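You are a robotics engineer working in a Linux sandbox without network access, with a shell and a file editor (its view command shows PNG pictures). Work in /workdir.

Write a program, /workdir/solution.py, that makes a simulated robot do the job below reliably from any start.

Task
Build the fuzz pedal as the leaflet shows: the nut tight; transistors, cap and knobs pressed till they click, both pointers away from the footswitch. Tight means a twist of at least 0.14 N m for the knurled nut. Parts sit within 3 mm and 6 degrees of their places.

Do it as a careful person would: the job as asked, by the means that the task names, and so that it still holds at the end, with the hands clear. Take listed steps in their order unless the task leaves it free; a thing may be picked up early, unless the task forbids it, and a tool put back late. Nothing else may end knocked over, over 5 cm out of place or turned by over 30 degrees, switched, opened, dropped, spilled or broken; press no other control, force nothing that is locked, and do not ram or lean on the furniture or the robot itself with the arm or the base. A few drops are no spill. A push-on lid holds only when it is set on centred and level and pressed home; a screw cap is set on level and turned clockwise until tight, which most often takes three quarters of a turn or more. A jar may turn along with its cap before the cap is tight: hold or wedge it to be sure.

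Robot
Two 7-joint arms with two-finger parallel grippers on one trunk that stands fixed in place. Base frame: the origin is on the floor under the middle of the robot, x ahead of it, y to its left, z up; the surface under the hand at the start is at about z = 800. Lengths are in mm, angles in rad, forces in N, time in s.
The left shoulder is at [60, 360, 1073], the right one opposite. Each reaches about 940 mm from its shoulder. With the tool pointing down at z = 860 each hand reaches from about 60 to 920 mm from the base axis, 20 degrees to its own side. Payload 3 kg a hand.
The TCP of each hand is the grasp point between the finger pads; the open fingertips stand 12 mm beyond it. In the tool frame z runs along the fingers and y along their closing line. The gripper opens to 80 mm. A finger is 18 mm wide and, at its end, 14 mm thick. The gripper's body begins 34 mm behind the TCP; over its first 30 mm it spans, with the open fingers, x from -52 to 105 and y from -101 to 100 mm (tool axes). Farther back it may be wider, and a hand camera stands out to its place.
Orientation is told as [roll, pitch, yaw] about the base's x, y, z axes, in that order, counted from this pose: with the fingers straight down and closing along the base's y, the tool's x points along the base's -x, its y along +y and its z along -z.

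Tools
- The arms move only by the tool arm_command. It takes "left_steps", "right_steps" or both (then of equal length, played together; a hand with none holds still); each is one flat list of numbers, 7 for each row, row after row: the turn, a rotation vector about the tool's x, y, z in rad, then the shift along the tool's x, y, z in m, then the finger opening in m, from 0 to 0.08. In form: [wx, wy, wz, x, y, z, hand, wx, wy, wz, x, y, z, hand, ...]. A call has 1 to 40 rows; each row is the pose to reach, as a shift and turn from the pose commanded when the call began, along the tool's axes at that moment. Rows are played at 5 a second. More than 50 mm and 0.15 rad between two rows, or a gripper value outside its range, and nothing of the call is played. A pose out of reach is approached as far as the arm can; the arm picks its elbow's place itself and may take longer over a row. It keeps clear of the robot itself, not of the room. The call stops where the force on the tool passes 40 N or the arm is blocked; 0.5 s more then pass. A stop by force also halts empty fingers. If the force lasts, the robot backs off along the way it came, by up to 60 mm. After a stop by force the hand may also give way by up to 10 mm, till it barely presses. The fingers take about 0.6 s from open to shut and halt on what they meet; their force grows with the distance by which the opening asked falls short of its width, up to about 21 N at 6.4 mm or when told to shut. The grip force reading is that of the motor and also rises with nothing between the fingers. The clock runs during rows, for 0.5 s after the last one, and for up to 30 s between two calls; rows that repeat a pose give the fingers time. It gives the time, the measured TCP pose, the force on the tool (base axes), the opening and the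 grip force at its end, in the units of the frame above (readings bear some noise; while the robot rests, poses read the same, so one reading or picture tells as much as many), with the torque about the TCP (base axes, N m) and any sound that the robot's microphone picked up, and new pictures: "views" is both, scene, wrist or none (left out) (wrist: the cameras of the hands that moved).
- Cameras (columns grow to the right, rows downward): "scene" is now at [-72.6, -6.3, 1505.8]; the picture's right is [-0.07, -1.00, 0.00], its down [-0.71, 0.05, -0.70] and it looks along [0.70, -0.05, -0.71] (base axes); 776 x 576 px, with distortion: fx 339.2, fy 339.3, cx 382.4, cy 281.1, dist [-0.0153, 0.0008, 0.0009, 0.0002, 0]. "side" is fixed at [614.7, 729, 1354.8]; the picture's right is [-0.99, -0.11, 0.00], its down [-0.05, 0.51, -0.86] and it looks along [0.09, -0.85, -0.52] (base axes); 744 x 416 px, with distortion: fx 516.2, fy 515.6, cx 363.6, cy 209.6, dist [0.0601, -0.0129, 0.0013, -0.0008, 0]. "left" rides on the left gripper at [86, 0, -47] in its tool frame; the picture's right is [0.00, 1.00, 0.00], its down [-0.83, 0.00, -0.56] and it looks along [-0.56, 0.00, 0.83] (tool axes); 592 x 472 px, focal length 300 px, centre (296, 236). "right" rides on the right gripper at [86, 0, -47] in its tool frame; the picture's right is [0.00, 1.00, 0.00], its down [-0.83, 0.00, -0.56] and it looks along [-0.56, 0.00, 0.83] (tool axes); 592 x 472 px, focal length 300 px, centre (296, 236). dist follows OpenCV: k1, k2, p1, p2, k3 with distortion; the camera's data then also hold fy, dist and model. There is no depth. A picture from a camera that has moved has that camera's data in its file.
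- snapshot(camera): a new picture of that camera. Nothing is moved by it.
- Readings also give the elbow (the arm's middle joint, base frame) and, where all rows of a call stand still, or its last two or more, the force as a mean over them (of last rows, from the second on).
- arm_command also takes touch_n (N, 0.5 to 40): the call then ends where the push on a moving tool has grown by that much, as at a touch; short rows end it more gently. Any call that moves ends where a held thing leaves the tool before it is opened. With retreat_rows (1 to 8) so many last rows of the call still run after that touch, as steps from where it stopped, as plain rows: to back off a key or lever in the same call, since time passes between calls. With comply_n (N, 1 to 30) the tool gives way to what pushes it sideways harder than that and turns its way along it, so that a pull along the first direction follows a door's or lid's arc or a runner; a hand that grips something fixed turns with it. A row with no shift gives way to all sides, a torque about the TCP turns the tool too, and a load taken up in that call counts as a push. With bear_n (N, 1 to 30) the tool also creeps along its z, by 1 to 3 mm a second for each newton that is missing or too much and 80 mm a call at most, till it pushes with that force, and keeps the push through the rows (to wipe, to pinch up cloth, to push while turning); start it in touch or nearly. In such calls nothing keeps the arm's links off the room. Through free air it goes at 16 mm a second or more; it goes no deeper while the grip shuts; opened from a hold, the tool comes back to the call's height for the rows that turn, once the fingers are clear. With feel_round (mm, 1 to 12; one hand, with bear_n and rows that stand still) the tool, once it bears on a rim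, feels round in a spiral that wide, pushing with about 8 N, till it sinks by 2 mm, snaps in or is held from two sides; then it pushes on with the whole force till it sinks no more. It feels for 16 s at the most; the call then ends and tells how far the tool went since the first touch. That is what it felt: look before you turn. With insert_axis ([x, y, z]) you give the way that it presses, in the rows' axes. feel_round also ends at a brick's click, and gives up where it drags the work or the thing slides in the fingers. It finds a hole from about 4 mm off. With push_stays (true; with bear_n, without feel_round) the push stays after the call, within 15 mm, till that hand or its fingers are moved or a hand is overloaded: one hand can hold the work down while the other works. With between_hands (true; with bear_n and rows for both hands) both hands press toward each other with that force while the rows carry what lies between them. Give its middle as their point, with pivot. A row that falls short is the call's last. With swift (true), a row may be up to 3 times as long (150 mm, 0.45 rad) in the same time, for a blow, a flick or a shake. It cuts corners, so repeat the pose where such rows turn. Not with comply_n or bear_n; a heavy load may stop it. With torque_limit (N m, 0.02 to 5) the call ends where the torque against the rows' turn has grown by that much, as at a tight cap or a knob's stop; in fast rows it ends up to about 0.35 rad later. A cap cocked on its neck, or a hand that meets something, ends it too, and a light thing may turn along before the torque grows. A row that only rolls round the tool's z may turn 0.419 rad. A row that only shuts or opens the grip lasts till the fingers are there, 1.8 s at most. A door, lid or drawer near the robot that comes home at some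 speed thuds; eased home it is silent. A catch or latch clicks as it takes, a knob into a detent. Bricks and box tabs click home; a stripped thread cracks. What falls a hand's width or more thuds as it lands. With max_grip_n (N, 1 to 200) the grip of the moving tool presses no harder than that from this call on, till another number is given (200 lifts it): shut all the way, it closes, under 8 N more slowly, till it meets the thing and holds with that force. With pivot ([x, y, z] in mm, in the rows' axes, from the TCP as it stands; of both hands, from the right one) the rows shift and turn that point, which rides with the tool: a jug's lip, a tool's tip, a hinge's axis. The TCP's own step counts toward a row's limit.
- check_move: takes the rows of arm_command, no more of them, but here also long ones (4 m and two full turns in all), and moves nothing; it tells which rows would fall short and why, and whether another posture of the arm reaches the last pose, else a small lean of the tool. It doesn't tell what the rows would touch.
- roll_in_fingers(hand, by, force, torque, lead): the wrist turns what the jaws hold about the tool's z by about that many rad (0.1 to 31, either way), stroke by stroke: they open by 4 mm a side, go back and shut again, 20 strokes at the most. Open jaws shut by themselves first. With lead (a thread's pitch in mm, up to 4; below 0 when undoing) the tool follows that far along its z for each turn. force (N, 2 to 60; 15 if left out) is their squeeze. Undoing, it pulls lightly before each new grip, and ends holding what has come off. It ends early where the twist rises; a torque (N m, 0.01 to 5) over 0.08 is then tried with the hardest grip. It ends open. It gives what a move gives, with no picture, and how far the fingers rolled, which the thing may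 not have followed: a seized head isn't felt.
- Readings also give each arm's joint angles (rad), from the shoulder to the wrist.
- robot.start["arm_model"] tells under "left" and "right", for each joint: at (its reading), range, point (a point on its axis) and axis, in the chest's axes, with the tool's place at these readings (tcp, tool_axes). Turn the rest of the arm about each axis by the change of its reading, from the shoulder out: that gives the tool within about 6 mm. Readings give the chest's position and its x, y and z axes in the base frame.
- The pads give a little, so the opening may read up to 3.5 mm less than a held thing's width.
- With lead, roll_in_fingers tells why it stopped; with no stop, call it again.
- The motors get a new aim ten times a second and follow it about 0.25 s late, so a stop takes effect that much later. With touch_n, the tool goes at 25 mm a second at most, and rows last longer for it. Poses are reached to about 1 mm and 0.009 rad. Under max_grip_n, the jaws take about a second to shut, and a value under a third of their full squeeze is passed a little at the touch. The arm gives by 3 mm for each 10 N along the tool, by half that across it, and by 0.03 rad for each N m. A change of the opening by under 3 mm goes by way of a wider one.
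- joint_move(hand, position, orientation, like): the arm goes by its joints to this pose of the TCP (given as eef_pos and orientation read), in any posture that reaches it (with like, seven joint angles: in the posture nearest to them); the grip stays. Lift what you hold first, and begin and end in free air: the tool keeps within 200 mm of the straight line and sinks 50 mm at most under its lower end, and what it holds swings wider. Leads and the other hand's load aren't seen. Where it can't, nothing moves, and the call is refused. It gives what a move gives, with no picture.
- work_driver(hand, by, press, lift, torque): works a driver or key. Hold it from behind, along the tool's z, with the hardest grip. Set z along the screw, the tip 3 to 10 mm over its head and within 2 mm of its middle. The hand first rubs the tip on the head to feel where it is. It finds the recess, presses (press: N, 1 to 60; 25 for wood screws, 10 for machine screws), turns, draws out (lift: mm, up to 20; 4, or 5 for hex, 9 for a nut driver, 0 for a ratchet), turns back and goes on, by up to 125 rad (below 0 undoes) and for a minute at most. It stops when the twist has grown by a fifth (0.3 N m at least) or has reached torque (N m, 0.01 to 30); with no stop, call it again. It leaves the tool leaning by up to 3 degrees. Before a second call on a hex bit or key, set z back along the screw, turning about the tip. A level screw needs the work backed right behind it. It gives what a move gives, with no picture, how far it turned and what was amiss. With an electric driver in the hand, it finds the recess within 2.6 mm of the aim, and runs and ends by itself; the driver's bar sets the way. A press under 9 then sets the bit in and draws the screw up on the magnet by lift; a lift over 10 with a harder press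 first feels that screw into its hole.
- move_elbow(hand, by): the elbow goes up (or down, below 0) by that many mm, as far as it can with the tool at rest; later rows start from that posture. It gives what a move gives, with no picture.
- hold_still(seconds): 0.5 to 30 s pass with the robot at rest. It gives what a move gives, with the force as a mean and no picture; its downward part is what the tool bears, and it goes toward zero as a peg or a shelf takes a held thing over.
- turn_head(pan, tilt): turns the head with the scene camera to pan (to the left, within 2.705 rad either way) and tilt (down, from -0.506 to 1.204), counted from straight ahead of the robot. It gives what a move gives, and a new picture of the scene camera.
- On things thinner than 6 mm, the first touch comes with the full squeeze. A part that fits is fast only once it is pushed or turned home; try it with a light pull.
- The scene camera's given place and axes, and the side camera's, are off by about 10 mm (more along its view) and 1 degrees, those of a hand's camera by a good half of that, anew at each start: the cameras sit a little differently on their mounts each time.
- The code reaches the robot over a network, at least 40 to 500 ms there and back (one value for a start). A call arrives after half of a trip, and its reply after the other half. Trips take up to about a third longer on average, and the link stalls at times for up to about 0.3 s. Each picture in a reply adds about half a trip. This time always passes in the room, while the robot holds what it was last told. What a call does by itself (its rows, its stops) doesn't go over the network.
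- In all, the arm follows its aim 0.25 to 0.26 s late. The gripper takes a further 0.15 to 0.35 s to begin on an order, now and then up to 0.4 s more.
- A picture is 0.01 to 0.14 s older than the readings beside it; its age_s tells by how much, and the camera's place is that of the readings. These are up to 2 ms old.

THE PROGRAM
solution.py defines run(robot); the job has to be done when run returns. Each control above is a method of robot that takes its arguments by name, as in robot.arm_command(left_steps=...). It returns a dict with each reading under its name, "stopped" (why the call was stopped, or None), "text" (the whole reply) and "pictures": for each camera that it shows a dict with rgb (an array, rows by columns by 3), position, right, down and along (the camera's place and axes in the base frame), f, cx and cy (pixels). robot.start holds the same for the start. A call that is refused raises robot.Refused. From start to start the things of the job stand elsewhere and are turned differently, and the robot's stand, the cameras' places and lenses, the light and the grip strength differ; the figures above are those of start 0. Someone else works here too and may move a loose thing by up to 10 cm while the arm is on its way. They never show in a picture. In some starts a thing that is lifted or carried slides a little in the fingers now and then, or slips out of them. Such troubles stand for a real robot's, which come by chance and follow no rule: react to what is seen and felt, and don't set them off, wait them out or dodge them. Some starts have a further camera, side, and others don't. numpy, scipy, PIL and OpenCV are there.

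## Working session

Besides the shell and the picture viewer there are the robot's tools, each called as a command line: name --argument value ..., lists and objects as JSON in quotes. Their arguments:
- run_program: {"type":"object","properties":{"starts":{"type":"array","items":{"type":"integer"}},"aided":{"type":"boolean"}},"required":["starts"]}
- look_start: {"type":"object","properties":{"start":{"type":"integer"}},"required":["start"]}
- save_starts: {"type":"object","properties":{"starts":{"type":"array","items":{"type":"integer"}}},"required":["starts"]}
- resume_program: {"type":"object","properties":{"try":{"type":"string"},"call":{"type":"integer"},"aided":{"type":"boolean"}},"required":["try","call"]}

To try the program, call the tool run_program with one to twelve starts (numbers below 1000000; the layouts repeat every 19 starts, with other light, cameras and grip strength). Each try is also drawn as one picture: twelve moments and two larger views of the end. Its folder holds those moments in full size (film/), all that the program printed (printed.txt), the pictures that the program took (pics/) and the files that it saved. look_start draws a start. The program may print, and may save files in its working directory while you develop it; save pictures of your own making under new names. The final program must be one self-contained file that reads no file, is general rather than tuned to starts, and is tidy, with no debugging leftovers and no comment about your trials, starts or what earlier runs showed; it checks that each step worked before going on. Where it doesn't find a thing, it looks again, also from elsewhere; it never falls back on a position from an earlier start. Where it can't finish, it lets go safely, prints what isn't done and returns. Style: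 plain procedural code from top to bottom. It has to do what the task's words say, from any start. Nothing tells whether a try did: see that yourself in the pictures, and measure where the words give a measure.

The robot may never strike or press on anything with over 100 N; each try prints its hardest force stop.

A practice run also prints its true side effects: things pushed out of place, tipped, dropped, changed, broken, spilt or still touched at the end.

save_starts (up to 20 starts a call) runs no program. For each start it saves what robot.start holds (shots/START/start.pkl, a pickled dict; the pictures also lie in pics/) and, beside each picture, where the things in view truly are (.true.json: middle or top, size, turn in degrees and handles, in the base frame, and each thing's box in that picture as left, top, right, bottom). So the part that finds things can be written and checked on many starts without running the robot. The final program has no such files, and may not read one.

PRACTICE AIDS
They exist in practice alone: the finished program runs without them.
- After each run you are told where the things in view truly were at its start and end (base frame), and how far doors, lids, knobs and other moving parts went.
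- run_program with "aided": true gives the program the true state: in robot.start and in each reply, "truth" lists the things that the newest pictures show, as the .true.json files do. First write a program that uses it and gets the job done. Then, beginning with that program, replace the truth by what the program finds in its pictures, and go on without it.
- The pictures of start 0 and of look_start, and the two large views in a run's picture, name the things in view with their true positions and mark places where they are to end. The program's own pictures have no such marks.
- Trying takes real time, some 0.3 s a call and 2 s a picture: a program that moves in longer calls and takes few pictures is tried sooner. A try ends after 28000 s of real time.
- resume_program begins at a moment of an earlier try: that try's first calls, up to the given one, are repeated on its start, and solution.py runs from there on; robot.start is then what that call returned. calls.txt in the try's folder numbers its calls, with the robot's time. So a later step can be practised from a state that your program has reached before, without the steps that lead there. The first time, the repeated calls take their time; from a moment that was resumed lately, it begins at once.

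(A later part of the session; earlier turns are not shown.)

run_program --starts '[380,381,382,383,384,385,386,387,388,389,390,391]'

```text
start 380: the program ran to its end; ended at 1321 s after 801 calls; force stops 0; side effects: none; picture: runs/048_start380/film.png
truly, at the start (base frame, mm): fuzz circuit board middle [660.0, -100.0, 840.0], turned -90.0 degrees; nine volt battery middle [777.0, -156.0, 816.0], turned -78.0 degrees; pedal cover middle [615.0, 105.0, 829.0], turned -90.0 degrees; germanium transistor middle [556.0, -246.0, 820.0], turned 81.0 degrees; germanium transistor middle [509.0, 32.0, 808.0], turned 86.0 degrees; knurled nut middle [730.0, 124.0, 805.0], turned 60.0 degrees; footswitch cap middle [491.0, 107.0, 806.0], turned 46.0 degrees; pointer knob middle [729.0, 248.0, 808.0], turned -48.0 degrees; pointer knob middle [753.0, 76.0, 808.0], turned -98.0 degrees; pedal base middle [615.0, 0.0, 846.0], turned -90.0 degrees; pedal work board middle [615.0, 0.0, 810.0], turned -90.0 degrees; jack plug middle [765.0, -95.0, 807.0], turned -74.0 degrees; jack plug middle [776.0, -133.0, 807.0], turned -74.0 degrees; jack plug middle [768.0, -260.0, 807.0], turned -90.0 degrees; fuzz pedal leaflet middle [615.0, -485.0, 933.0], turned -90.0 degrees; jack plug middle [768.0, -300.0, 807.0], turned -90.0 degrees
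truly, at the end (base frame, mm): fuzz circuit board middle [649.0, 1.0, 846.0], turned -91.0 degrees; nine volt battery middle [587.0, 1.0, 828.0], turned -90.0 degrees; pedal cover middle [616.0, 0.0, 837.0], turned -90.0 degrees; knurled nut middle [556.0, 1.0, 859.0], turned -57.0 degrees; footswitch cap middle [556.0, 1.0, 878.0], turned 151.0 degrees; pointer knob middle [670.0, 16.0, 864.0], turned -91.0 degrees; pointer knob middle [670.0, -13.0, 864.0], turned -91.0 degrees; fuzz pedal leaflet middle [615.0, -485.0, 933.0], turned -90.0 degrees
truly, parts that move: cable tester out socket turns from 0 (shut) to 30 (open) degrees: 0 at the start, 0 to 0 on the way, 0 at the end; cable tester test button slides from 0 (shut) to 3 (open) mm: -0 at the start, -0 to -0 on the way, -0 at the end; cable tester in socket turns from 0 (shut) to 30 (open) degrees: 0 at the start, 0 to 0 on the way, 0 at the end
The pedal is built.

start 381: the program ran to its end; ended at 1101 s after 647 calls; force stops 0; side effects: none; picture: runs/048_start381/film.png
truly, at the start (base frame, mm): fuzz circuit board middle [759.0, -150.0, 840.0], turned -90.0 degrees; nine volt battery middle [805.0, -217.0, 820.0], turned -10.0 degrees; pedal cover middle [715.0, 55.0, 829.0], turned -90.0 degrees; germanium transistor middle [621.0, -137.0, 820.0], turned -4.0 degrees; germanium transistor middle [642.0, -171.0, 820.0], turned -155.0 degrees; knurled nut middle [753.0, 209.0, 817.0], turned 42.0 degrees; footswitch cap middle [849.0, -15.0, 806.0], turned -18.0 degrees; pointer knob middle [595.0, 180.0, 808.0], turned 56.0 degrees; pointer knob middle [787.0, 137.0, 820.0], turned -75.0 degrees; pedal base middle [715.0, -50.0, 846.0], turned -90.0 degrees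; pedal work board middle [715.0, -50.0, 810.0], turned -90.0 degrees; fuzz pedal leaflet middle [715.0, -535.0, 933.0], turned -90.0 degrees; jack plug middle [868.0, -215.0, 807.0], turned -90.0 degrees; jack plug middle [868.0, -175.0, 807.0], turned -90.0 degrees; jack plug middle [868.0, -310.0, 807.0], turned -90.0 degrees; jack plug middle [868.0, -350.0, 807.0], turned -90.0 degrees
truly, at the end (base frame, mm): fuzz circuit board middle [748.0, -48.0, 846.0], turned -91.0 degrees; nine volt battery middle [687.0, -49.0, 828.0], turned -89.0 degrees; pedal cover middle [716.0, -48.0, 837.0], turned -91.0 degrees; germanium transistor middle [732.0, -62.0, 837.0], turned 99.0 degrees; germanium transistor middle [733.0, -34.0, 838.0], turned 45.0 degrees; knurled nut middle [656.0, -48.0, 859.0], turned -69.0 degrees; footswitch cap middle [656.0, -48.0, 878.0], turned -17.0 degrees; pointer knob middle [770.0, -34.0, 864.0], turned -90.0 degrees; pointer knob middle [769.0, -63.0, 864.0], turned -91.0 degrees
truly, parts that move: cable tester out socket turns from 0 (shut) to 30 (open) degrees: 0 at the start, 0 to 0 on the way, 0 at the end; cable tester test button slides from 0 (shut) to 3 (open) mm: -0 at the start, -0 to -0 on the way, -0 at the end; cable tester in socket turns from 0 (shut) to 30 (open) degrees: 0 at the start, 0 to 0 on the way, 0 at the end
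The pedal is built.

start 382: the program ran to its end; ended at 2249 s after 1018 calls; force stops 0; side effects: none; picture: runs/048_start382/film.png
truly, at the start (base frame, mm): fuzz circuit board middle [809.0, -150.0, 840.0], turned -90.0 degrees; nine volt battery middle [680.0, -166.0, 820.0], turned -108.0 degrees; pedal cover middle [718.0, 158.0, 829.0], turned -16.0 degrees; germanium transistor middle [942.0, -172.0, 805.0], turned -20.0 degrees; germanium transistor middle [717.0, -107.0, 820.0], turned 179.0 degrees; knurled nut middle [890.0, -56.0, 805.0], turned 175.0 degrees; footswitch cap middle [644.0, -272.0, 806.0], turned 57.0 degrees; pointer knob middle [642.0, -5.0, 808.0], turned -126.0 degrees; pointer knob middle [807.0, 234.0, 808.0], turned 87.0 degrees; pedal base middle [765.0, -50.0, 846.0], turned -90.0 degrees; pedal work board middle [765.0, -50.0, 810.0], turned -90.0 degrees; fuzz pedal leaflet middle [765.0, -535.0, 933.0], turned -90.0 degrees; jack plug middle [918.0, -310.0, 807.0], turned -90.0 degrees; jack plug middle [918.0, -350.0, 807.0], turned -90.0 degrees; jack plug middle [949.0, -239.0, 807.0], turned -97.0 degrees
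truly, at the end (base frame, mm): fuzz circuit board middle [798.0, -50.0, 846.0], turned -90.0 degrees; nine volt battery middle [680.0, -166.0, 820.0], turned -108.0 degrees; pedal cover middle [718.0, 158.0, 829.0], turned -16.0 degrees; germanium transistor middle [1077.0, -230.0, 806.0], turned 48.0 degrees; germanium transistor middle [782.0, -36.0, 843.0], turned 116.0 degrees; knurled nut middle [769.0, 38.0, 817.0], turned -169.0 degrees; footswitch cap middle [644.0, -272.0, 806.0], turned 57.0 degrees; pointer knob middle [642.0, -5.0, 808.0], turned -126.0 degrees; pointer knob middle [807.0, 234.0, 808.0], turned 87.0 degrees
truly, parts that move: cable tester out socket turns from 0 (shut) to 30 (open) degrees: 0 at the start, 0 to 0 on the way, 0 at the end; cable tester test button slides from 0 (shut) to 3 (open) mm: -0 at the start, -0 to -0 on the way, -0 at the end; cable tester in socket turns from 0 (shut) to 30 (open) degrees: 0 at the start, 0 to 0 on the way, 0 at the end; cell tester test button slides from 0 (shut) to 3 (open) mm: -0 at the start, -0 to -0 on the way, -0 at the end
Stopped, as the transistor 2 could not be fitted. Not done: transistor 2, battery, cover, nut, cap, cream knob, blue knob.

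start 383: the program ran to its end; ended at 1182 s after 662 calls; force stops 0; side effects: none; picture: runs/048_start383/film.png
truly, at the start (base frame, mm): fuzz circuit board middle [760.0, 0.0, 840.0], turned -90.0 degrees; nine volt battery middle [863.0, -18.0, 814.0], turned -54.0 degrees; pedal cover middle [715.0, 205.0, 829.0], turned -90.0 degrees; germanium transistor middle [667.0, -47.0, 820.0], turned -56.0 degrees; germanium transistor middle [857.0, 124.0, 808.0], turned 90.0 degrees; knurled nut middle [726.0, 400.0, 805.0], turned 57.0 degrees; footswitch cap middle [625.0, -29.0, 818.0], turned 0.0 degrees; pointer knob middle [844.0, 198.0, 808.0], turned 72.0 degrees; pointer knob middle [677.0, 390.0, 808.0], turned -60.0 degrees; fuzz pedal leaflet middle [715.0, -385.0, 933.0], turned -90.0 degrees; jack plug middle [864.0, -175.0, 807.0], turned -81.0 degrees; jack plug middle [868.0, -199.0, 807.0], turned -88.0 degrees; jack plug middle [864.0, -51.0, 807.0], turned -127.0 degrees; pedal base middle [715.0, 100.0, 846.0], turned -90.0 degrees; pedal work board middle [715.0, 100.0, 810.0], turned -90.0 degrees; jack plug middle [889.0, -19.0, 807.0], turned -128.0 degrees
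truly, at the end (base frame, mm): fuzz circuit board middle [745.0, 97.0, 846.0], turned -92.0 degrees; nine volt battery middle [685.0, 99.0, 828.0], turned -92.0 degrees; pedal cover middle [713.0, 98.0, 837.0], turned -91.0 degrees; germanium transistor middle [730.0, 112.0, 838.0], turned 129.0 degrees; germanium transistor middle [730.0, 84.0, 837.0], turned 160.0 degrees; knurled nut middle [653.0, 99.0, 859.0], turned -114.0 degrees; footswitch cap middle [653.0, 99.0, 878.0], turned 66.0 degrees; pointer knob middle [767.0, 111.0, 864.0], turned -91.0 degrees; pointer knob middle [767.0, 82.0, 864.0], turned -91.0 degrees
truly, parts that move: cable tester test button slides from 0 (shut) to 3 (open) mm: -0 at the start, -0 to -0 on the way, -0 at the end; cable tester in socket turns from 0 (shut) to 30 (open) degrees: 0 at the start, 0 to 0 on the way, 0 at the end; cable tester out socket turns from 0 (shut) to 30 (open) degrees: 0 at the start, 0 to 0 on the way, 0 at the end
The pedal is built.

start 384: the program ran to its end; ended at 1324 s after 716 calls; force stops 0; side effects: none; picture: runs/048_start384/film.png
truly, at the start (base frame, mm): fuzz circuit board middle [810.0, -100.0, 840.0], turned -90.0 degrees; nine volt battery middle [881.0, -195.0, 816.0], turned -28.0 degrees; pedal cover middle [765.0, 105.0, 829.0], turned -90.0 degrees; germanium transistor middle [656.0, -50.0, 808.0], turned -18.0 degrees; germanium transistor middle [848.0, -242.0, 820.0], turned 42.0 degrees; knurled nut middle [888.0, -5.0, 805.0], turned -90.0 degrees; footswitch cap middle [749.0, -211.0, 818.0], turned 115.0 degrees; pointer knob middle [890.0, 153.0, 808.0], turned -23.0 degrees; pointer knob middle [642.0, 81.0, 810.0], turned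 95.0 degrees; fuzz pedal leaflet middle [765.0, -485.0, 933.0], turned -90.0 degrees; pedal base middle [765.0, 0.0, 846.0], turned -90.0 degrees; pedal work board middle [765.0, 0.0, 810.0], turned -90.0 degrees; hook-up wire middle [910.0, 189.0, 802.0], turned -90.0 degrees; jack plug middle [918.0, -300.0, 807.0], turned -90.0 degrees; jack plug middle [918.0, -260.0, 807.0], turned -90.0 degrees
truly, at the end (base frame, mm): fuzz circuit board middle [799.0, 5.0, 846.0], turned -85.0 degrees; nine volt battery middle [738.0, -1.0, 828.0], turned -85.0 degrees; pedal cover middle [766.0, 2.0, 837.0], turned -85.0 degrees; germanium transistor middle [784.0, -10.0, 838.0], turned 41.0 degrees; germanium transistor middle [782.0, 18.0, 838.0], turned 114.0 degrees; knurled nut middle [706.0, -3.0, 859.0], turned -113.0 degrees; footswitch cap middle [706.0, -3.0, 878.0], turned -115.0 degrees; pointer knob middle [819.0, 21.0, 864.0], turned -83.0 degrees; pointer knob middle [821.0, -7.0, 864.0], turned -82.0 degrees
truly, parts that move: cable tester test button slides from 0 (shut) to 3 (open) mm: -0 at the start, -0 to -0 on the way, -0 at the end; cable tester out socket turns from 0 (shut) to 30 (open) degrees: 0 at the start, 0 to 0 on the way, 0 at the end; cable tester in socket turns from 0 (shut) to 30 (open) degrees: 0 at the start, 0 to 0 on the way, 0 at the end
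The pedal is built.

start 385: the program ran to its end; ended at 1161 s after 661 calls; force stops 0; side effects: none; picture: runs/048_start385/film.png
truly, at the start (base frame, mm): fuzz circuit board middle [709.0, -50.0, 840.0], turned -90.0 degrees; nine volt battery middle [835.0, -107.0, 816.0], turned 27.0 degrees; pedal cover middle [569.0, -107.0, 829.0], turned -175.0 degrees; germanium transistor middle [542.0, 164.0, 808.0], turned 89.0 degrees; germanium transistor middle [554.0, 47.0, 808.0], turned -89.0 degrees; knurled nut middle [549.0, 328.0, 805.0], turned 17.0 degrees; footswitch cap middle [684.0, -147.0, 818.0], turned 27.0 degrees; pointer knob middle [783.0, 318.0, 808.0], turned 73.0 degrees; pointer knob middle [726.0, 329.0, 808.0], turned -89.0 degrees; fuzz pedal leaflet middle [665.0, -435.0, 933.0], turned -90.0 degrees; pedal base middle [665.0, 50.0, 846.0], turned -90.0 degrees; jack plug middle [818.0, -210.0, 807.0], turned -90.0 degrees; jack plug middle [818.0, -250.0, 807.0], turned -90.0 degrees; pedal work board middle [665.0, 50.0, 810.0], turned -90.0 degrees; jack plug middle [844.0, -89.0, 807.0], turned -78.0 degrees; jack plug middle [835.0, -50.0, 807.0], turned -78.0 degrees
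truly, at the end (base frame, mm): fuzz circuit board middle [699.0, 49.0, 846.0], turned -91.0 degrees; nine volt battery middle [638.0, 50.0, 828.0], turned -91.0 degrees; pedal cover middle [667.0, 49.0, 837.0], turned -91.0 degrees; germanium transistor middle [684.0, 63.0, 837.0], turned 142.0 degrees; germanium transistor middle [683.0, 35.0, 837.0], turned 179.0 degrees; knurled nut middle [606.0, 50.0, 859.0], turned -88.0 degrees; footswitch cap middle [606.0, 50.0, 878.0], turned 0.0 degrees; pointer knob middle [721.0, 63.0, 864.0], turned -91.0 degrees; pointer knob middle [720.0, 34.0, 864.0], turned -92.0 degrees; fuzz pedal leaflet middle [665.0, -435.0, 933.0], turned -90.0 degrees
truly, parts that move: cable tester test button slides from 0 (shut) to 3 (open) mm: -0 at the start, -0 to -0 on the way, -0 at the end; cable tester out socket turns from 0 (shut) to 30 (open) degrees: 0 at the start, 0 to 0 on the way, -0 at the end; cable tester in socket turns from 0 (shut) to 30 (open) degrees: 0 at the start, 0 to 0 on the way, -0 at the end
The pedal is built.

start 386: the program ran to its end; ended at 1471 s after 753 calls; force stops 0; side effects: none; picture: runs/048_start386/film.png
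truly, at the start (base frame, mm): fuzz circuit board middle [710.0, -150.0, 840.0], turned -90.0 degrees; nine volt battery middle [631.0, -230.0, 820.0], turned -91.0 degrees; pedal cover middle [665.0, 55.0, 829.0], turned -90.0 degrees; germanium transistor middle [619.0, -103.0, 820.0], turned -170.0 degrees; germanium transistor middle [550.0, -172.0, 808.0], turned -40.0 degrees; knurled nut middle [793.0, 67.0, 805.0], turned -48.0 degrees; footswitch cap middle [572.0, -258.0, 818.0], turned -173.0 degrees; pointer knob middle [795.0, 117.0, 810.0], turned -100.0 degrees; pointer knob middle [778.0, -4.0, 813.0], turned -134.0 degrees; fuzz pedal leaflet middle [665.0, -535.0, 933.0], turned -90.0 degrees; pedal base middle [665.0, -50.0, 846.0], turned -90.0 degrees; pedal work board middle [665.0, -50.0, 810.0], turned -90.0 degrees; hook-up wire middle [810.0, 138.0, 802.0], turned -89.0 degrees
truly, at the end (base frame, mm): fuzz circuit board middle [696.0, -48.0, 846.0], turned -89.0 degrees; nine volt battery middle [635.0, -48.0, 828.0], turned -90.0 degrees; pedal cover middle [663.0, -47.0, 837.0], turned -90.0 degrees; knurled nut middle [604.0, -48.0, 859.0], turned -140.0 degrees; footswitch cap middle [604.0, -48.0, 878.0], turned -53.0 degrees; pointer knob middle [717.0, -33.0, 864.0], turned -89.0 degrees; pointer knob middle [718.0, -62.0, 864.0], turned -92.0 degrees; fuzz pedal leaflet middle [665.0, -535.0, 933.0], turned -90.0 degrees
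truly, parts that move: cable tester out socket turns from 0 (shut) to 30 (open) degrees: 0 at the start, 0 to 0 on the way, 0 at the end; cable tester test button slides from 0 (shut) to 3 (open) mm: -0 at the start, -0 to -0 on the way, -0 at the end; cable tester in socket turns from 0 (shut) to 30 (open) degrees: 0 at the start, 0 to 0 on the way, 0 at the end
The pedal is built.

start 387: the program ran to its end; ended at 1516 s after 873 calls; force stops 0; side effects: none; picture: runs/048_start387/film.png
truly, at the start (base frame, mm): fuzz circuit board middle [660.0, -200.0, 840.0], turned -90.0 degrees; nine volt battery middle [739.0, -306.0, 808.0], turned 71.0 degrees; pedal cover middle [615.0, 5.0, 829.0], turned -90.0 degrees; germanium transistor middle [611.0, 60.0, 820.0], turned 160.0 degrees; germanium transistor middle [580.0, -268.0, 820.0], turned 130.0 degrees; knurled nut middle [506.0, 26.0, 811.0], turned -80.0 degrees; footswitch cap middle [661.0, -346.0, 818.0], turned -9.0 degrees; pointer knob middle [653.0, 134.0, 820.0], turned 166.0 degrees; pointer knob middle [728.0, -5.0, 814.0], turned 130.0 degrees; fuzz pedal leaflet middle [615.0, -585.0, 933.0], turned -90.0 degrees; hook-up wire middle [760.0, 88.0, 802.0], turned -90.0 degrees; pedal base middle [615.0, -100.0, 846.0], turned -90.0 degrees; pedal work board middle [615.0, -100.0, 810.0], turned -90.0 degrees; soldering iron middle [864.0, 220.0, 848.0], turned -90.0 degrees; pedal circuit board middle [815.0, 90.0, 810.0], turned -90.0 degrees; jack plug middle [768.0, -400.0, 807.0], turned -90.0 degrees
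truly, at the end (base frame, mm): fuzz circuit board middle [647.0, -99.0, 846.0], turned -90.0 degrees; nine volt battery middle [587.0, -98.0, 828.0], turned -91.0 degrees; pedal cover middle [615.0, -98.0, 837.0], turned -90.0 degrees; germanium transistor middle [632.0, -85.0, 837.0], turned 71.0 degrees; germanium transistor middle [632.0, -113.0, 837.0], turned 131.0 degrees; knurled nut middle [555.0, -99.0, 859.0], turned -154.0 degrees; footswitch cap middle [555.0, -99.0, 878.0], turned 8.0 degrees; pointer knob middle [669.0, -85.0, 864.0], turned -89.0 degrees; pointer knob middle [669.0, -114.0, 864.0], turned -90.0 degrees; fuzz pedal leaflet middle [615.0, -585.0, 933.0], turned -90.0 degrees
truly, parts that move: cable tester out socket turns from 0 (shut) to 30 (open) degrees: 0 at the start, 0 to 0 on the way, 0 at the end; cable tester test button slides from 0 (shut) to 3 (open) mm: -0 at the start, -0 to -0 on the way, -0 at the end; cable tester in socket turns from 0 (shut) to 30 (open) degrees: 0 at the start, 0 to 0 on the way, 0 at the end
The pedal is built.

start 388: the program ran to its end; ended at 1334 s after 658 calls; force stops 0; side effects: none; picture: runs/048_start388/film.png
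truly, at the start (base frame, mm): fuzz circuit board middle [760.0, -200.0, 840.0], turned -90.0 degrees; nine volt battery middle [632.0, 115.0, 820.0], turned -85.0 degrees; pedal cover middle [780.0, 113.0, 829.0], turned -96.0 degrees; germanium transistor middle [616.0, -277.0, 820.0], turned -138.0 degrees; germanium transistor middle [788.0, -265.0, 820.0], turned -32.0 degrees; knurled nut middle [845.0, -100.0, 805.0], turned -139.0 degrees; footswitch cap middle [716.0, -273.0, 818.0], turned 162.0 degrees; pointer knob middle [604.0, 174.0, 808.0], turned -69.0 degrees; pointer knob middle [857.0, 47.0, 808.0], turned -158.0 degrees; pedal base middle [715.0, -100.0, 846.0], turned -90.0 degrees; pedal work board middle [715.0, -100.0, 810.0], turned -90.0 degrees; fuzz pedal leaflet middle [715.0, -585.0, 933.0], turned -90.0 degrees; pedal circuit board middle [915.0, 90.0, 810.0], turned -90.0 degrees; cable tester out socket middle [922.0, -30.0, 841.0], turned to 0.0 degrees (shut 0.0, open 30.0); soldering iron middle [964.0, 220.0, 848.0], turned -90.0 degrees
truly, at the end (base frame, mm): fuzz circuit board middle [747.0, -99.0, 846.0], turned -89.0 degrees; nine volt battery middle [687.0, -101.0, 828.0], turned -89.0 degrees; pedal cover middle [715.0, -101.0, 837.0], turned -89.0 degrees; germanium transistor middle [732.0, -113.0, 837.0], turned 1.0 degrees; germanium transistor middle [732.0, -85.0, 837.0], turned 88.0 degrees; knurled nut middle [655.0, -101.0, 859.0], turned -60.0 degrees; footswitch cap middle [654.0, -101.0, 878.0], turned -43.0 degrees; pointer knob middle [769.0, -84.0, 864.0], turned -88.0 degrees; pointer knob middle [769.0, -113.0, 864.0], turned -89.0 degrees
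truly, parts that move: cable tester out socket turns from 0 (shut) to 30 (open) degrees: 0 at the start, 0 to 0 on the way, 0 at the end; cable tester test button slides from 0 (shut) to 3 (open) mm: -0 at the start, -0 to -0 on the way, -0 at the end; cable tester in socket turns from 0 (shut) to 30 (open) degrees: 0 at the start, 0 to 0 on the way, 0 at the end
The pedal is built.

start 389: the program ran to its end; ended at 1267 s after 683 calls; force stops 0; side effects: none; picture: runs/048_start389/film.png
truly, at the start (base frame, mm): fuzz circuit board middle [759.0, -100.0, 840.0], turned -90.0 degrees; nine volt battery middle [829.0, -117.0, 819.0], turned -88.0 degrees; pedal cover middle [669.0, 164.0, 829.0], turned -26.0 degrees; germanium transistor middle [661.0, -235.0, 820.0], turned -99.0 degrees; germanium transistor middle [636.0, -133.0, 820.0], turned -150.0 degrees; knurled nut middle [851.0, 128.0, 805.0], turned 38.0 degrees; footswitch cap middle [810.0, -176.0, 818.0], turned -153.0 degrees; pointer knob middle [603.0, -23.0, 808.0], turned -160.0 degrees; pointer knob middle [837.0, 241.0, 808.0], turned -133.0 degrees; fuzz pedal leaflet middle [715.0, -485.0, 933.0], turned -90.0 degrees; jack plug middle [868.0, -300.0, 807.0], turned -90.0 degrees; jack plug middle [868.0, -260.0, 807.0], turned -90.0 degrees; cell tester middle [900.0, -420.0, 814.0], turned -90.0 degrees; jack plug middle [868.0, -165.0, 807.0], turned -90.0 degrees; pedal base middle [715.0, 0.0, 846.0], turned -90.0 degrees; jack plug middle [868.0, -125.0, 807.0], turned -90.0 degrees
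truly, at the end (base frame, mm): fuzz circuit board middle [746.0, 0.0, 846.0], turned -90.0 degrees; nine volt battery middle [686.0, -2.0, 828.0], turned -89.0 degrees; pedal cover middle [714.0, 0.0, 837.0], turned -89.0 degrees; germanium transistor middle [731.0, -14.0, 837.0], turned -162.0 degrees; germanium transistor middle [731.0, 14.0, 837.0], turned 99.0 degrees; knurled nut middle [654.0, -1.0, 859.0], turned 20.0 degrees; footswitch cap middle [655.0, -1.0, 880.0], turned -83.0 degrees; pointer knob middle [768.0, 15.0, 864.0], turned -90.0 degrees; pointer knob middle [768.0, -14.0, 864.0], turned -94.0 degrees
truly, parts that move: cable tester test button slides from 0 (shut) to 3 (open) mm: -0 at the start, -0 to -0 on the way, -0 at the end; cable tester out socket turns from 0 (shut) to 30 (open) degrees: 0 at the start, 0 to 0 on the way, 0 at the end; cable tester in socket turns from 0 (shut) to 30 (open) degrees: 0 at the start, 0 to 0 on the way, 0 at the end
The pedal is built.
These have clicked home but look askew: blue knob.

start 390: the program ran to its end; ended at 1408 s after 793 calls; force stops 0; side effects: none; picture: runs/048_start390/film.png
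truly, at the start (base frame, mm): fuzz circuit board middle [759.0, -200.0, 840.0], turned -90.0 degrees; nine volt battery middle [610.0, -282.0, 819.0], turned 170.0 degrees; pedal cover middle [673.0, 80.0, 829.0], turned -83.0 degrees; germanium transistor middle [835.0, -179.0, 808.0], turned -71.0 degrees; germanium transistor middle [730.0, -311.0, 820.0], turned -176.0 degrees; knurled nut middle [850.0, -72.0, 805.0], turned -73.0 degrees; footswitch cap middle [592.0, -177.0, 806.0], turned -160.0 degrees; pointer knob middle [828.0, 39.0, 814.0], turned 44.0 degrees; pointer knob middle [783.0, 157.0, 820.0], turned 53.0 degrees; pedal base middle [715.0, -100.0, 846.0], turned -90.0 degrees; pedal work board middle [715.0, -100.0, 810.0], turned -90.0 degrees; fuzz pedal leaflet middle [715.0, -585.0, 933.0], turned -90.0 degrees
truly, at the end (base frame, mm): fuzz circuit board middle [748.0, -100.0, 846.0], turned -92.0 degrees; pedal cover middle [715.0, -100.0, 837.0], turned -90.0 degrees; germanium transistor middle [732.0, -114.0, 837.0], turned 162.0 degrees; germanium transistor middle [733.0, -86.0, 837.0], turned -117.0 degrees; knurled nut middle [655.0, -100.0, 859.0], turned -6.0 degrees; footswitch cap middle [655.0, -100.0, 878.0], turned -102.0 degrees; pointer knob middle [770.0, -86.0, 864.0], turned -88.0 degrees; pointer knob middle [769.0, -115.0, 864.0], turned -90.0 degrees
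truly, parts that move: cable tester out socket turns from 0 (shut) to 30 (open) degrees: 0 at the start, 0 to 0 on the way, 0 at the end; cable tester test button slides from 0 (shut) to 3 (open) mm: -0 at the start, -0 to -0 on the way, -0 at the end; cable tester in socket turns from 0 (shut) to 30 (open) degrees: 0 at the start, 0 to 0 on the way, 0 at the end
The pedal is built.

start 391: the program ran to its end; ended at 1368 s after 721 calls; force stops 0; side effects: none; picture: runs/048_start391/film.png
truly, at the start (base frame, mm): fuzz circuit board middle [660.0, -150.0, 840.0], turned -90.0 degrees; nine volt battery middle [588.0, -279.0, 820.0], turned 163.0 degrees; pedal cover middle [574.0, 53.0, 829.0], turned 110.0 degrees; germanium transistor middle [495.0, -92.0, 808.0], turned 33.0 degrees; germanium transistor middle [759.0, 21.0, 808.0], turned 75.0 degrees; knurled nut middle [579.0, -136.0, 817.0], turned 166.0 degrees; footswitch cap middle [749.0, -129.0, 806.0], turned 164.0 degrees; pointer knob middle [502.0, 184.0, 813.0], turned 162.0 degrees; pointer knob middle [728.0, 198.0, 808.0], turned 63.0 degrees; pedal base middle [615.0, -50.0, 846.0], turned -90.0 degrees; pedal work board middle [615.0, -50.0, 810.0], turned -90.0 degrees; jack plug middle [768.0, -215.0, 807.0], turned -90.0 degrees; jack plug middle [768.0, -175.0, 807.0], turned -90.0 degrees; fuzz pedal leaflet middle [615.0, -535.0, 933.0], turned -90.0 degrees; jack plug middle [768.0, -310.0, 807.0], turned -90.0 degrees; jack plug middle [768.0, -350.0, 807.0], turned -90.0 degrees
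truly, at the end (base frame, mm): fuzz circuit board middle [647.0, -49.0, 846.0], turned -89.0 degrees; nine volt battery middle [587.0, -50.0, 828.0], turned -90.0 degrees; pedal cover middle [615.0, -49.0, 837.0], turned -90.0 degrees; germanium transistor middle [631.0, -36.0, 837.0], turned -128.0 degrees; germanium transistor middle [632.0, -64.0, 837.0], turned 82.0 degrees; knurled nut middle [555.0, -50.0, 859.0], turned 175.0 degrees; footswitch cap middle [555.0, -50.0, 878.0], turned -2.0 degrees; pointer knob middle [668.0, -35.0, 864.0], turned -89.0 degrees; pointer knob middle [669.0, -64.0, 864.0], turned -88.0 degrees; fuzz pedal leaflet middle [615.0, -535.0, 933.0], turned -90.0 degrees
truly, parts that move: cable tester out socket turns from 0 (shut) to 30 (open) degrees: 0 at the start, 0 to 0 on the way, 0 at the end; cable tester test button slides from 0 (shut) to 3 (open) mm: -0 at the start, -0 to -0 on the way, -0 at the end; cable tester in socket turns from 0 (shut) to 30 (open) degrees: 0 at the start, 0 to 0 on the way, 0 at the end
The pedal is built.
```

```bash
cd /workdir; ls runs/048_start382 runs/048_start382/film; ls runs/048_start382/pics | wc -l; head -c 600 runs/048_start389/calls.txt; for s in 380 381 383 384 385 386 387 388 389 390 391; do echo $s $(grep -c -i "snap\b" runs/048_start$s/calls.txt) $(grep -c "left the tool" runs/048_start$s/calls.txt) $(grep -c "thud" runs/048_start$s/calls.txt); done; grep -n "left the tool\|thud\|limit" runs/048_start382/calls.txt | cut -c1-200 | head
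```

```text
runs/048_start382:
calls.txt
film
film.png
pics
printed.txt
solution.py

runs/048_start382/film:
00_0s.png
01_45s.png
02_86s.png
03_201s.png
04_321s.png
05_505s.png
06_705s.png
07_998s.png
08_1258s.png
09_1595s.png
10_1897s.png
11_2249s.png
806
1 1.4 s arm_command
2 2.2 s arm_command
3 4.7 s arm_command
4 7.2 s arm_command
5 7.4 s snapshot
6 8.7 s arm_command
7 8.9 s snapshot
8 10.4 s arm_command
9 11.5 s arm_command
10 11.7 s snapshot
11 13.1 s arm_command
12 13.2 s snapshot
13 17.0 s arm_command
14 17.1 s snapshot
15 18.5 s arm_command
16 18.7 s snapshot
17 22.4 s arm_command
18 22.6 s snapshot
19 24.0 s arm_command
20 24.1 s snapshot
21 29.7 s arm_command
22 32.2 s arm_command
23 32.4 s snapshot
24 33.9 s arm_command
25 34.9 s arm_command
26 35.1 s snapshot
27 36.4 s arm_command
28 36.6 s snapshot
29 38.0 s arm_command
30 38.1 s s380 0 0 0
381 0 0 0
383 0 0 0
384 0 0 0
385 0 0 0
386 0 0 0
387 0 0 0
388 0 0 0
389 0 0 0
390 0 0 0
391 0 0 0
```

View /workdir/runs/048_start382/film.png

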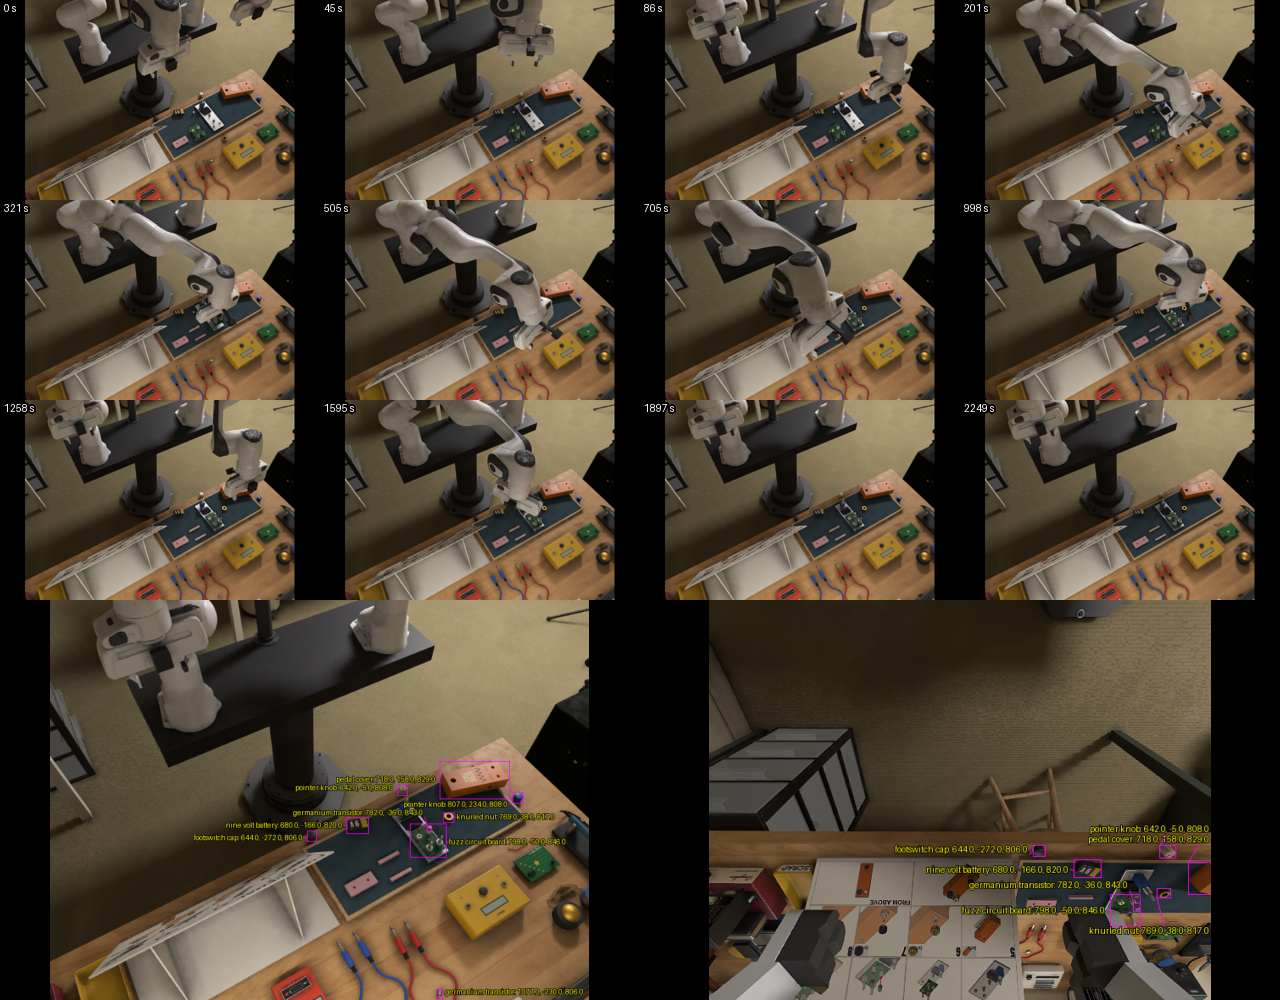

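View /workdir/runs/048_start389/film.png

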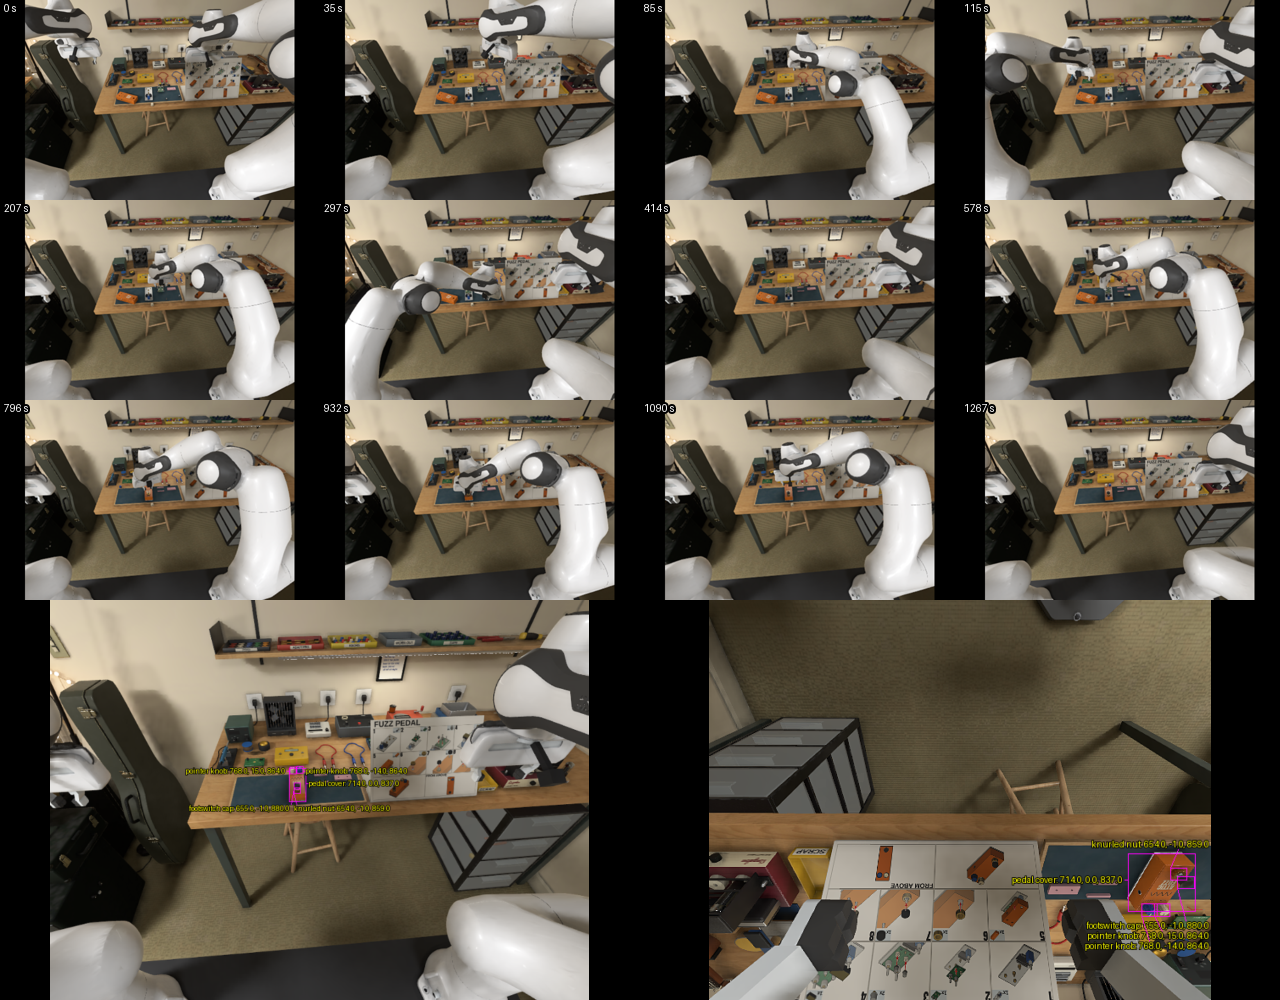

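```bash
cd /workdir && for d in runs/0[34]*; do s=${d##*start}; if [ $((s%19)) = 2 ] && [ -f $d/log.txt ] && [ ${d:5:3} -gt 037 ]; then echo == $d; grep -E "later|ASIDE|plan transistor . .*rest|grip right 15|GROUND|END|SHOVE|shoved|locate transistor . \[ ?9[0-9][0-9]" $d/log.txt | cut -c1-150 | head -12; fi; done; echo; for d in runs/04[0-7]*; do [ -f $d/log.txt ] && awk -v d=$d '/STEP fit_part cap/{f=1;s=0} f&&/snap/{s=1} f&&/inspect cap/{print d, s, $0} /STEP fit_part cream/{f=0}' $d/log.txt | tail -1; done | sed 's/  */ /g' | python3 -c "
import sys,re
for l in sys.stdin:
    z=float(re.findall(r'-?\d+\.\d*',l.split('[')[1])[2])
    if z>-0.3 or l.split()[1]=='0': print(l[:110].strip())"; ls runs/048_start382/pics | sed -n '60,130p' | grep png | tr '\n' ' '; cat runs/048_start382/pics/$(ls runs/048_start382/pics | grep json | sed -n 40p)
```

```text
== runs/038_start211
174  later [ 0.2 10.1  0.4  2.  50.   0.2  0.8  3.6]
221  ASIDE nut 6.298857629415544
440  locate transistor 2 [ 942.3 -171.8  803.9] tilt 92 yaw -20.3 [  0.73   0.69 176.8 ] off [-0.4  0.5  0. ] TRUE [942.0, -172.0, 805.0] y-20.0 t94
440  plan transistor 2 ('right', 'rest', 10.2, 15, 29, 41)
490  locate transistor 2 [ 942.2 -172.   803.2] tilt 95 yaw -21.4 [  0.7    0.65 155.49] off [-0.1 -0.2 -0.7] TRUE [942.0, -172.0, 805.0] y-20.0 t94
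505  plan transistor 2 ('right', 'rest', 13.4, 15, 26, 45)
551  locate transistor 2 [ 943.3 -172.4  805.4] tilt 95 yaw -22.4 [  0.58   0.65 123.21] off [ 1.2 -0.4  2.2] TRUE [943.0, -172.0, 806.0] y-20.0 t95
567  plan transistor 2 ('right', 'rest', 14.8, 15, 24, 41)
598   grip right 15 15.9 44.1
1668 END None set()
== runs/039_start230
172  later [ 0.1 10.   0.7  2.  50.  11.6  0.8  3.6]
217  ASIDE nut 6.139886987134061
295  ASIDE nut 6.485488865054694
530  locate transistor 2 [ 941.9 -171.7  805.4] tilt 95 yaw 166.4 [  0.42   0.75 100.71] off [-0.3  0.7  1.1] 
615  locate transistor 2 [ 941.8 -171.9  805.4] tilt 95 yaw 165.7 [  0.45   0.71 100.5 ] off [ 1.5 -0.3 -0. ] 
615  locate transistor 2 [ 951.2 -310.6  805.4] tilt 95 yaw -112.5 [0 0] off [0. 0. 0.] 
748  locate transistor 2 [ 951.1 -349.8  807.2] tilt 89 yaw 87.0 [0 0] off [0. 0. 0.] 
794  locate transistor 2 [981.  107.8 810. ] tilt 43 yaw 137.3 [ 0.48  0.39 30.61] off [ 2.5 -5.4 -3.9] 
794  SHOVE transistor 2 left 261.2 [994. 131. 823.] [ 0.72 -0.15 -0.67] [-44. -33.   0.]
976  locate transistor 2 [ 938.7 -239.3  810.5] tilt 95 yaw -102.6 [0.37 0.41 6.88] off [-1.1  2.8  2.5] 
1055  locate transistor 2 [ 986.  -203.3  806.9] tilt 91 yaw 84.0 [ 0.57  0.15 -2.12] off [-0.7  0.2  1.5] 
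1085  locate transistor 2 [ 982.9 -243.4  805.4] tilt 95 yaw 115.9 [  0.48   0.1  -42.61] off [ 0.6  0.3 -0. ] 
== runs/040_start230
159  later [ 0.2  9.6  0.7  1.3 50.   0.2  0.8  3.4]
193  ASIDE nut 6.177534871389343
372  locate transistor 2 [ 942.  -171.9  805.4] tilt 95 yaw 167.7 [ 0.54  0.72 95.74] off [ 0.8  0.  -0. ] 
372  plan transistor 2 ('right', 'rest', 9.9, 15.0, 28, 42)
413  locate transistor 2 [ 941.9 -171.8  805.4] tilt 95 yaw 163.2 [ 0.55  0.7  96.17] off [-0.1  0.  -0. ] 
425  plan transistor 2 ('right', 'rest', 12.7, 15.0, 29, 42)
464  locate transistor 2 [ 942.1 -171.8  805.4] tilt 95 yaw 167.4 [ 0.54  0.73 97.17] off [0.2 0.1 0. ] 
478  plan transistor 2 ('right', 'rest', 15.0, 16, 32, 45)
478  SHOVE transistor 2 right 5.0 [ 940. -201.  820.] [ 0.64  0.05 -0.77] [-5. 32.  0.]
500   shoved None [ 936. -168.  825.]
519  locate transistor 2 [ 943.3 -157.6  805.4] tilt 95 yaw -38.9 [ 0.54  0.7  89.69] off [  5.3 -15.   -0. ] 
531  plan transistor 2 ('right', 'rest', 12.2, 15.0, 26, 45)
== runs/040_start249
146  later [ 0.1  9.6  0.7  2.1 50.   0.2  0.8  4.1]
182  ASIDE nut 6.224799341710564
228  ASIDE nut 6.137842526685426
398  locate transistor 2 [ 942.1 -171.6  805.4] tilt 95 yaw 171.8 [  0.66   0.7  121.59] off [ 1.2  0.4 -0. ] 
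398  plan transistor 2 ('right', 'rest', 9.8, 15.0, 29, 41)
425   grip right 15.0 1.2 0.1
444  locate transistor 2 [ 954.9 -170.5  805.4] tilt 95 yaw 178.1 [ 0.39  0.44 29.42] off [12.8  1.   0. ] 
477  locate transistor 2 [ 961.6 -173.8  805.4] tilt 95 yaw -170.9 [  0.68   0.72 132.77] off [-0.5  0.2 -0. ] 
489  SHOVE transistor 2 right 122.6 [ 954. -203.  820.] [ 0.72  0.03 -0.69] [ 3. 22.  0.]
542  locate transistor 2 [ 961.9 -173.7  805.4] tilt 95 yaw 156.1 [  0.69   0.7  132.96] off [ 0.8 -0.2 -0. ] 
554  SHOVE transistor 2 right 123.4 [ 954. -203.  820.] [ 0.72  0.03 -0.69] [ 4. 22.  0.]
611  locate transistor 2 [ 961.9 -173.8  805.4] tilt 95 yaw -174.1 [  0.67   0.71 128.57] off [-0.4  0.2  0. ] 
== runs/041_start268
157  later [ 0.2  9.6  0.6  1.9 50.   0.2  0.8  4.7]
188  ASIDE nut 6.416918295659339
347  locate transistor 2 [ 941.8 -171.6  805.4] tilt 95 yaw 172.8 [  0.79   0.71 159.3 ] off [0.7 0.2 0. ] 
347  plan transistor 2 ('right', 'rest', 9.9, 15.0, 29, 41)
376   grip right 15.0 0.7 0.1
394  locate transistor 2 [ 954.1 -185.5  805.4] tilt 95 yaw -134.2 [ 0.6  0.4 39.1] off [ 12.3 -14.   -0. ] 
405  plan transistor 2 ('right', 'rest', 10.8, 15.0, 29, 45)
455  locate transistor 2 [ 952.9 -188.2  805.4] tilt 95 yaw -110.9 [  0.77   0.63 137.09] off [-1.3 -2.6  0. ] 
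470  plan transistor 2 ('right', 'rest', 12.9, 15.0, 29, 44)
514  locate transistor 2 [ 952.5 -188.4  805.4] tilt 95 yaw -112.9 [  0.82   0.63 149.64] off [-0.3 -0.2 -0. ] 
530  plan transistor 2 ('right', 'rest', 14.7, 15.0, 29, 44)
576  locate transistor 2 [ 952.7 -188.3  805.4] tilt 95 yaw -114.7 [  0.84   0.61 152.5 ] off [0.1 0.1 0. ] 
== runs/041_start287
163  later [ 0.3  9.7  0.6  1.  50.   0.2  0.8  5. ]
197  ASIDE nut 6.240869383345442
389  locate transistor 2 [ 941.8 -172.1  805.4] tilt 95 yaw 170.4 [  0.72   0.7  140.12] off [ 1.1 -0.2  0. ] 
389  plan transistor 2 ('right', 'rest', 9.7, 15.0, 29, 41)
420   grip right 15.0 0.2 32.1
439  locate transistor 2 [ 950.8 -184.8  808.6] tilt 142 yaw -5.0 [   0.19    0.04 -114.87] off [  9.  -12.7   3.2] 
473  locate transistor 2 [ 974.8 -183.8  805.4] tilt 95 yaw 151.7 [  0.81   0.54 130.29] off [-1.6  0.5  0. ] 
485  SHOVE transistor 2 right 145.4 [ 981. -207.  820.] [ 0.72  0.05 -0.7 ] [-35.  42.   0.]
530  locate transistor 2 [ 974.8 -183.9  805.4] tilt 95 yaw 150.1 [  0.85   0.51 136.8 ] off [-0.4 -0.1 -0. ] 
542  SHOVE transistor 2 right 148.1 [ 983. -206.  820.] [ 0.72  0.09 -0.69] [-35.  35.   0.]
578  locate transistor 2 [ 974.9 -183.8  805.4] tilt 95 yaw 159.1 [  0.81   0.54 130.35] off [-0.2  0.   0. ] 
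589  SHOVE transistor 2 right 146.9 [ 982. -208.  819.] [ 0.71  0.05 -0.7 ] [-36.  41.   0.]
== runs/041_start306
167  later [ 0.1  9.6  0.7  2.3 50.   0.2  0.8  4.7]
199  ASIDE nut 6.244618901143535
384  locate transistor 2 [ 941.9 -171.9  805.4] tilt 95 yaw -158.0 [  0.71   0.66 126.7 ] off [ 0.7 -0.1 -0. ] 
384  plan transistor 2 ('right', 'rest', 9.7, 15.0, 29, 41)
413   grip right 15.0 16.0 21.8
1352 END None set()
== runs/043_start325
159  later [ 0.1  9.9  0.7  1.6 50.   0.2  0.8  4.7]
196  ASIDE nut 6.293651620931368
369  locate transistor 2 [ 942.2 -171.5  804. ] tilt 91 yaw 163.4 [  0.75   0.72 153.69] off [ 1.2  0.2 -1.4] 
369  plan transistor 2 ('right', 'rest', 12.3, 15.0, 29, 44)
396   grip right 15.0 16.6 25.5
1223 END None set()
== runs/043_start344
165  later [ 0.2  9.8  0.6  0.2 50.   0.2  0.8  3.9]
202  ASIDE nut 6.149921250339496
349  plan transistor 1 ('right', 'rest', 6.5, 9.2, 18, 6)
590  plan transistor 1 ('left', 'rest', 5.7, 9.2, 23, 16)
908  locate transistor 2 [ 941.9 -171.3  805.4] tilt 95 yaw 170.0 [  0.67   0.68 120.27] off [ 1.  -0.1 -0. ] 
908  plan transistor 2 ('right', 'rest', 10.5, 15.0, 29, 44)
937   grip right 15.0 16.2 34.9
2046 END None set()
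== runs/047_start363
149  later [ 0.2 14.2  0.7  1.  50.   0.6  0.8  4.5]
185  ASIDE nut 6.165807829124348
339  locate transistor 2 [ 942.4 -171.5  803.4] tilt 92 yaw -20.9 [  0.82   0.69 166.84] off [0.  0.6 0.4] 
339  plan transistor 2 ('right', 'rest', 13.7, 15.0, 29, 45)
365   GROUND stopped in row 8 (TOUCH [0.1, 0.3, 1.3] [ 0.4  0.1 -1.2] 799.7
367   grip right 15.0 16.4 25.4
1125 END None set()

runs/041_start268 1 1362 inspect cap [-0.3 -0.3 0.2] [ 2. -0.1 140.4] [ 0.84 0.84 393.02 0. ] True
runs/041_start270 1 1318 inspect cap [-0.1 -0.1 0.4] [ 1.1 0.2 -109.1] [ 0.79 0.74 327.12 0. ] True
runs/041_start274 1 923 inspect cap [0.2 0.8 0.2] [ 0.6 -0.4 -50.8] [ 0.84 0.79 364.26 0. ] True
runs/041_start306 1 1184 inspect cap [-0.3 0.4 0.1] [ -0.8 1.1 -173.2] [ 0.84 0.79 368.66 0. ] True
runs/043_start307 1 1324 inspect cap [-0.5 0.4 0.2] [ 0.1 2.6 49.6] [ 0.68 0.72 285.2 0. ] True
runs/043_start310 1 1211 inspect cap [-0. -1.3 0.1] [ -2.9 -0.4 176.8] [ 0.75 0.78 333.61 0. ] True
runs/043_start311 1 1416 inspect cap [-1.2 0.4 -0.2] [ -5.5 2.5 -121.6] [ 0.77 0.78 340.34 0. ] True
runs/046_start315 1 1231 inspect cap [-0.2 -0.5 0.2] [ 0.8 -1.1 176.4] [ 0.83 0.75 345.22 0. ] True
runs/046_start327 1 1062 inspect cap [ 0.4 -0.1 0.7] [ 1.2 1.5 158.5] [ 0.81 0.7 315.62 0. ] True
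runs/047_start333 1 954 inspect cap [ 0.1 -0.8 -0.2] [ 0.2 2. -127.4] [ 0.78 0.77 337.16 0. ] True
074_left.png 078_left.png 080_left.png 082_left.png 085_left.png 088_left.png 090_left.png 096_right.png 099_right.png 1000_left.png 1002_left.png 1004_left.png 1006_left.png 1008_left.png 1010_left.png 1015_right.png 1017_right.png 101_right.png 1020_right.png 1022_right.png 1024_right.png 1026_right.png 1030_right.png 1032_right.png 1034_right.png 1036_right.png 1038_right.png 103_right.png 1040_right.png 1042_right.png 1044_right.png 1046_right.png 1048_right.png 1053_left.png 1055_left.png 1057_left.png {"position": [896.8, 254.7, 983.0], "right": [0.8676, 0.1062, 0.4858], "down": [-0.2217, -0.7917, 0.5692], "along": [0.4451, -0.6016, -0.6634], "f": 300.2, "cx": 296.0, "cy": 236.0, "age_s": 0.117}
```

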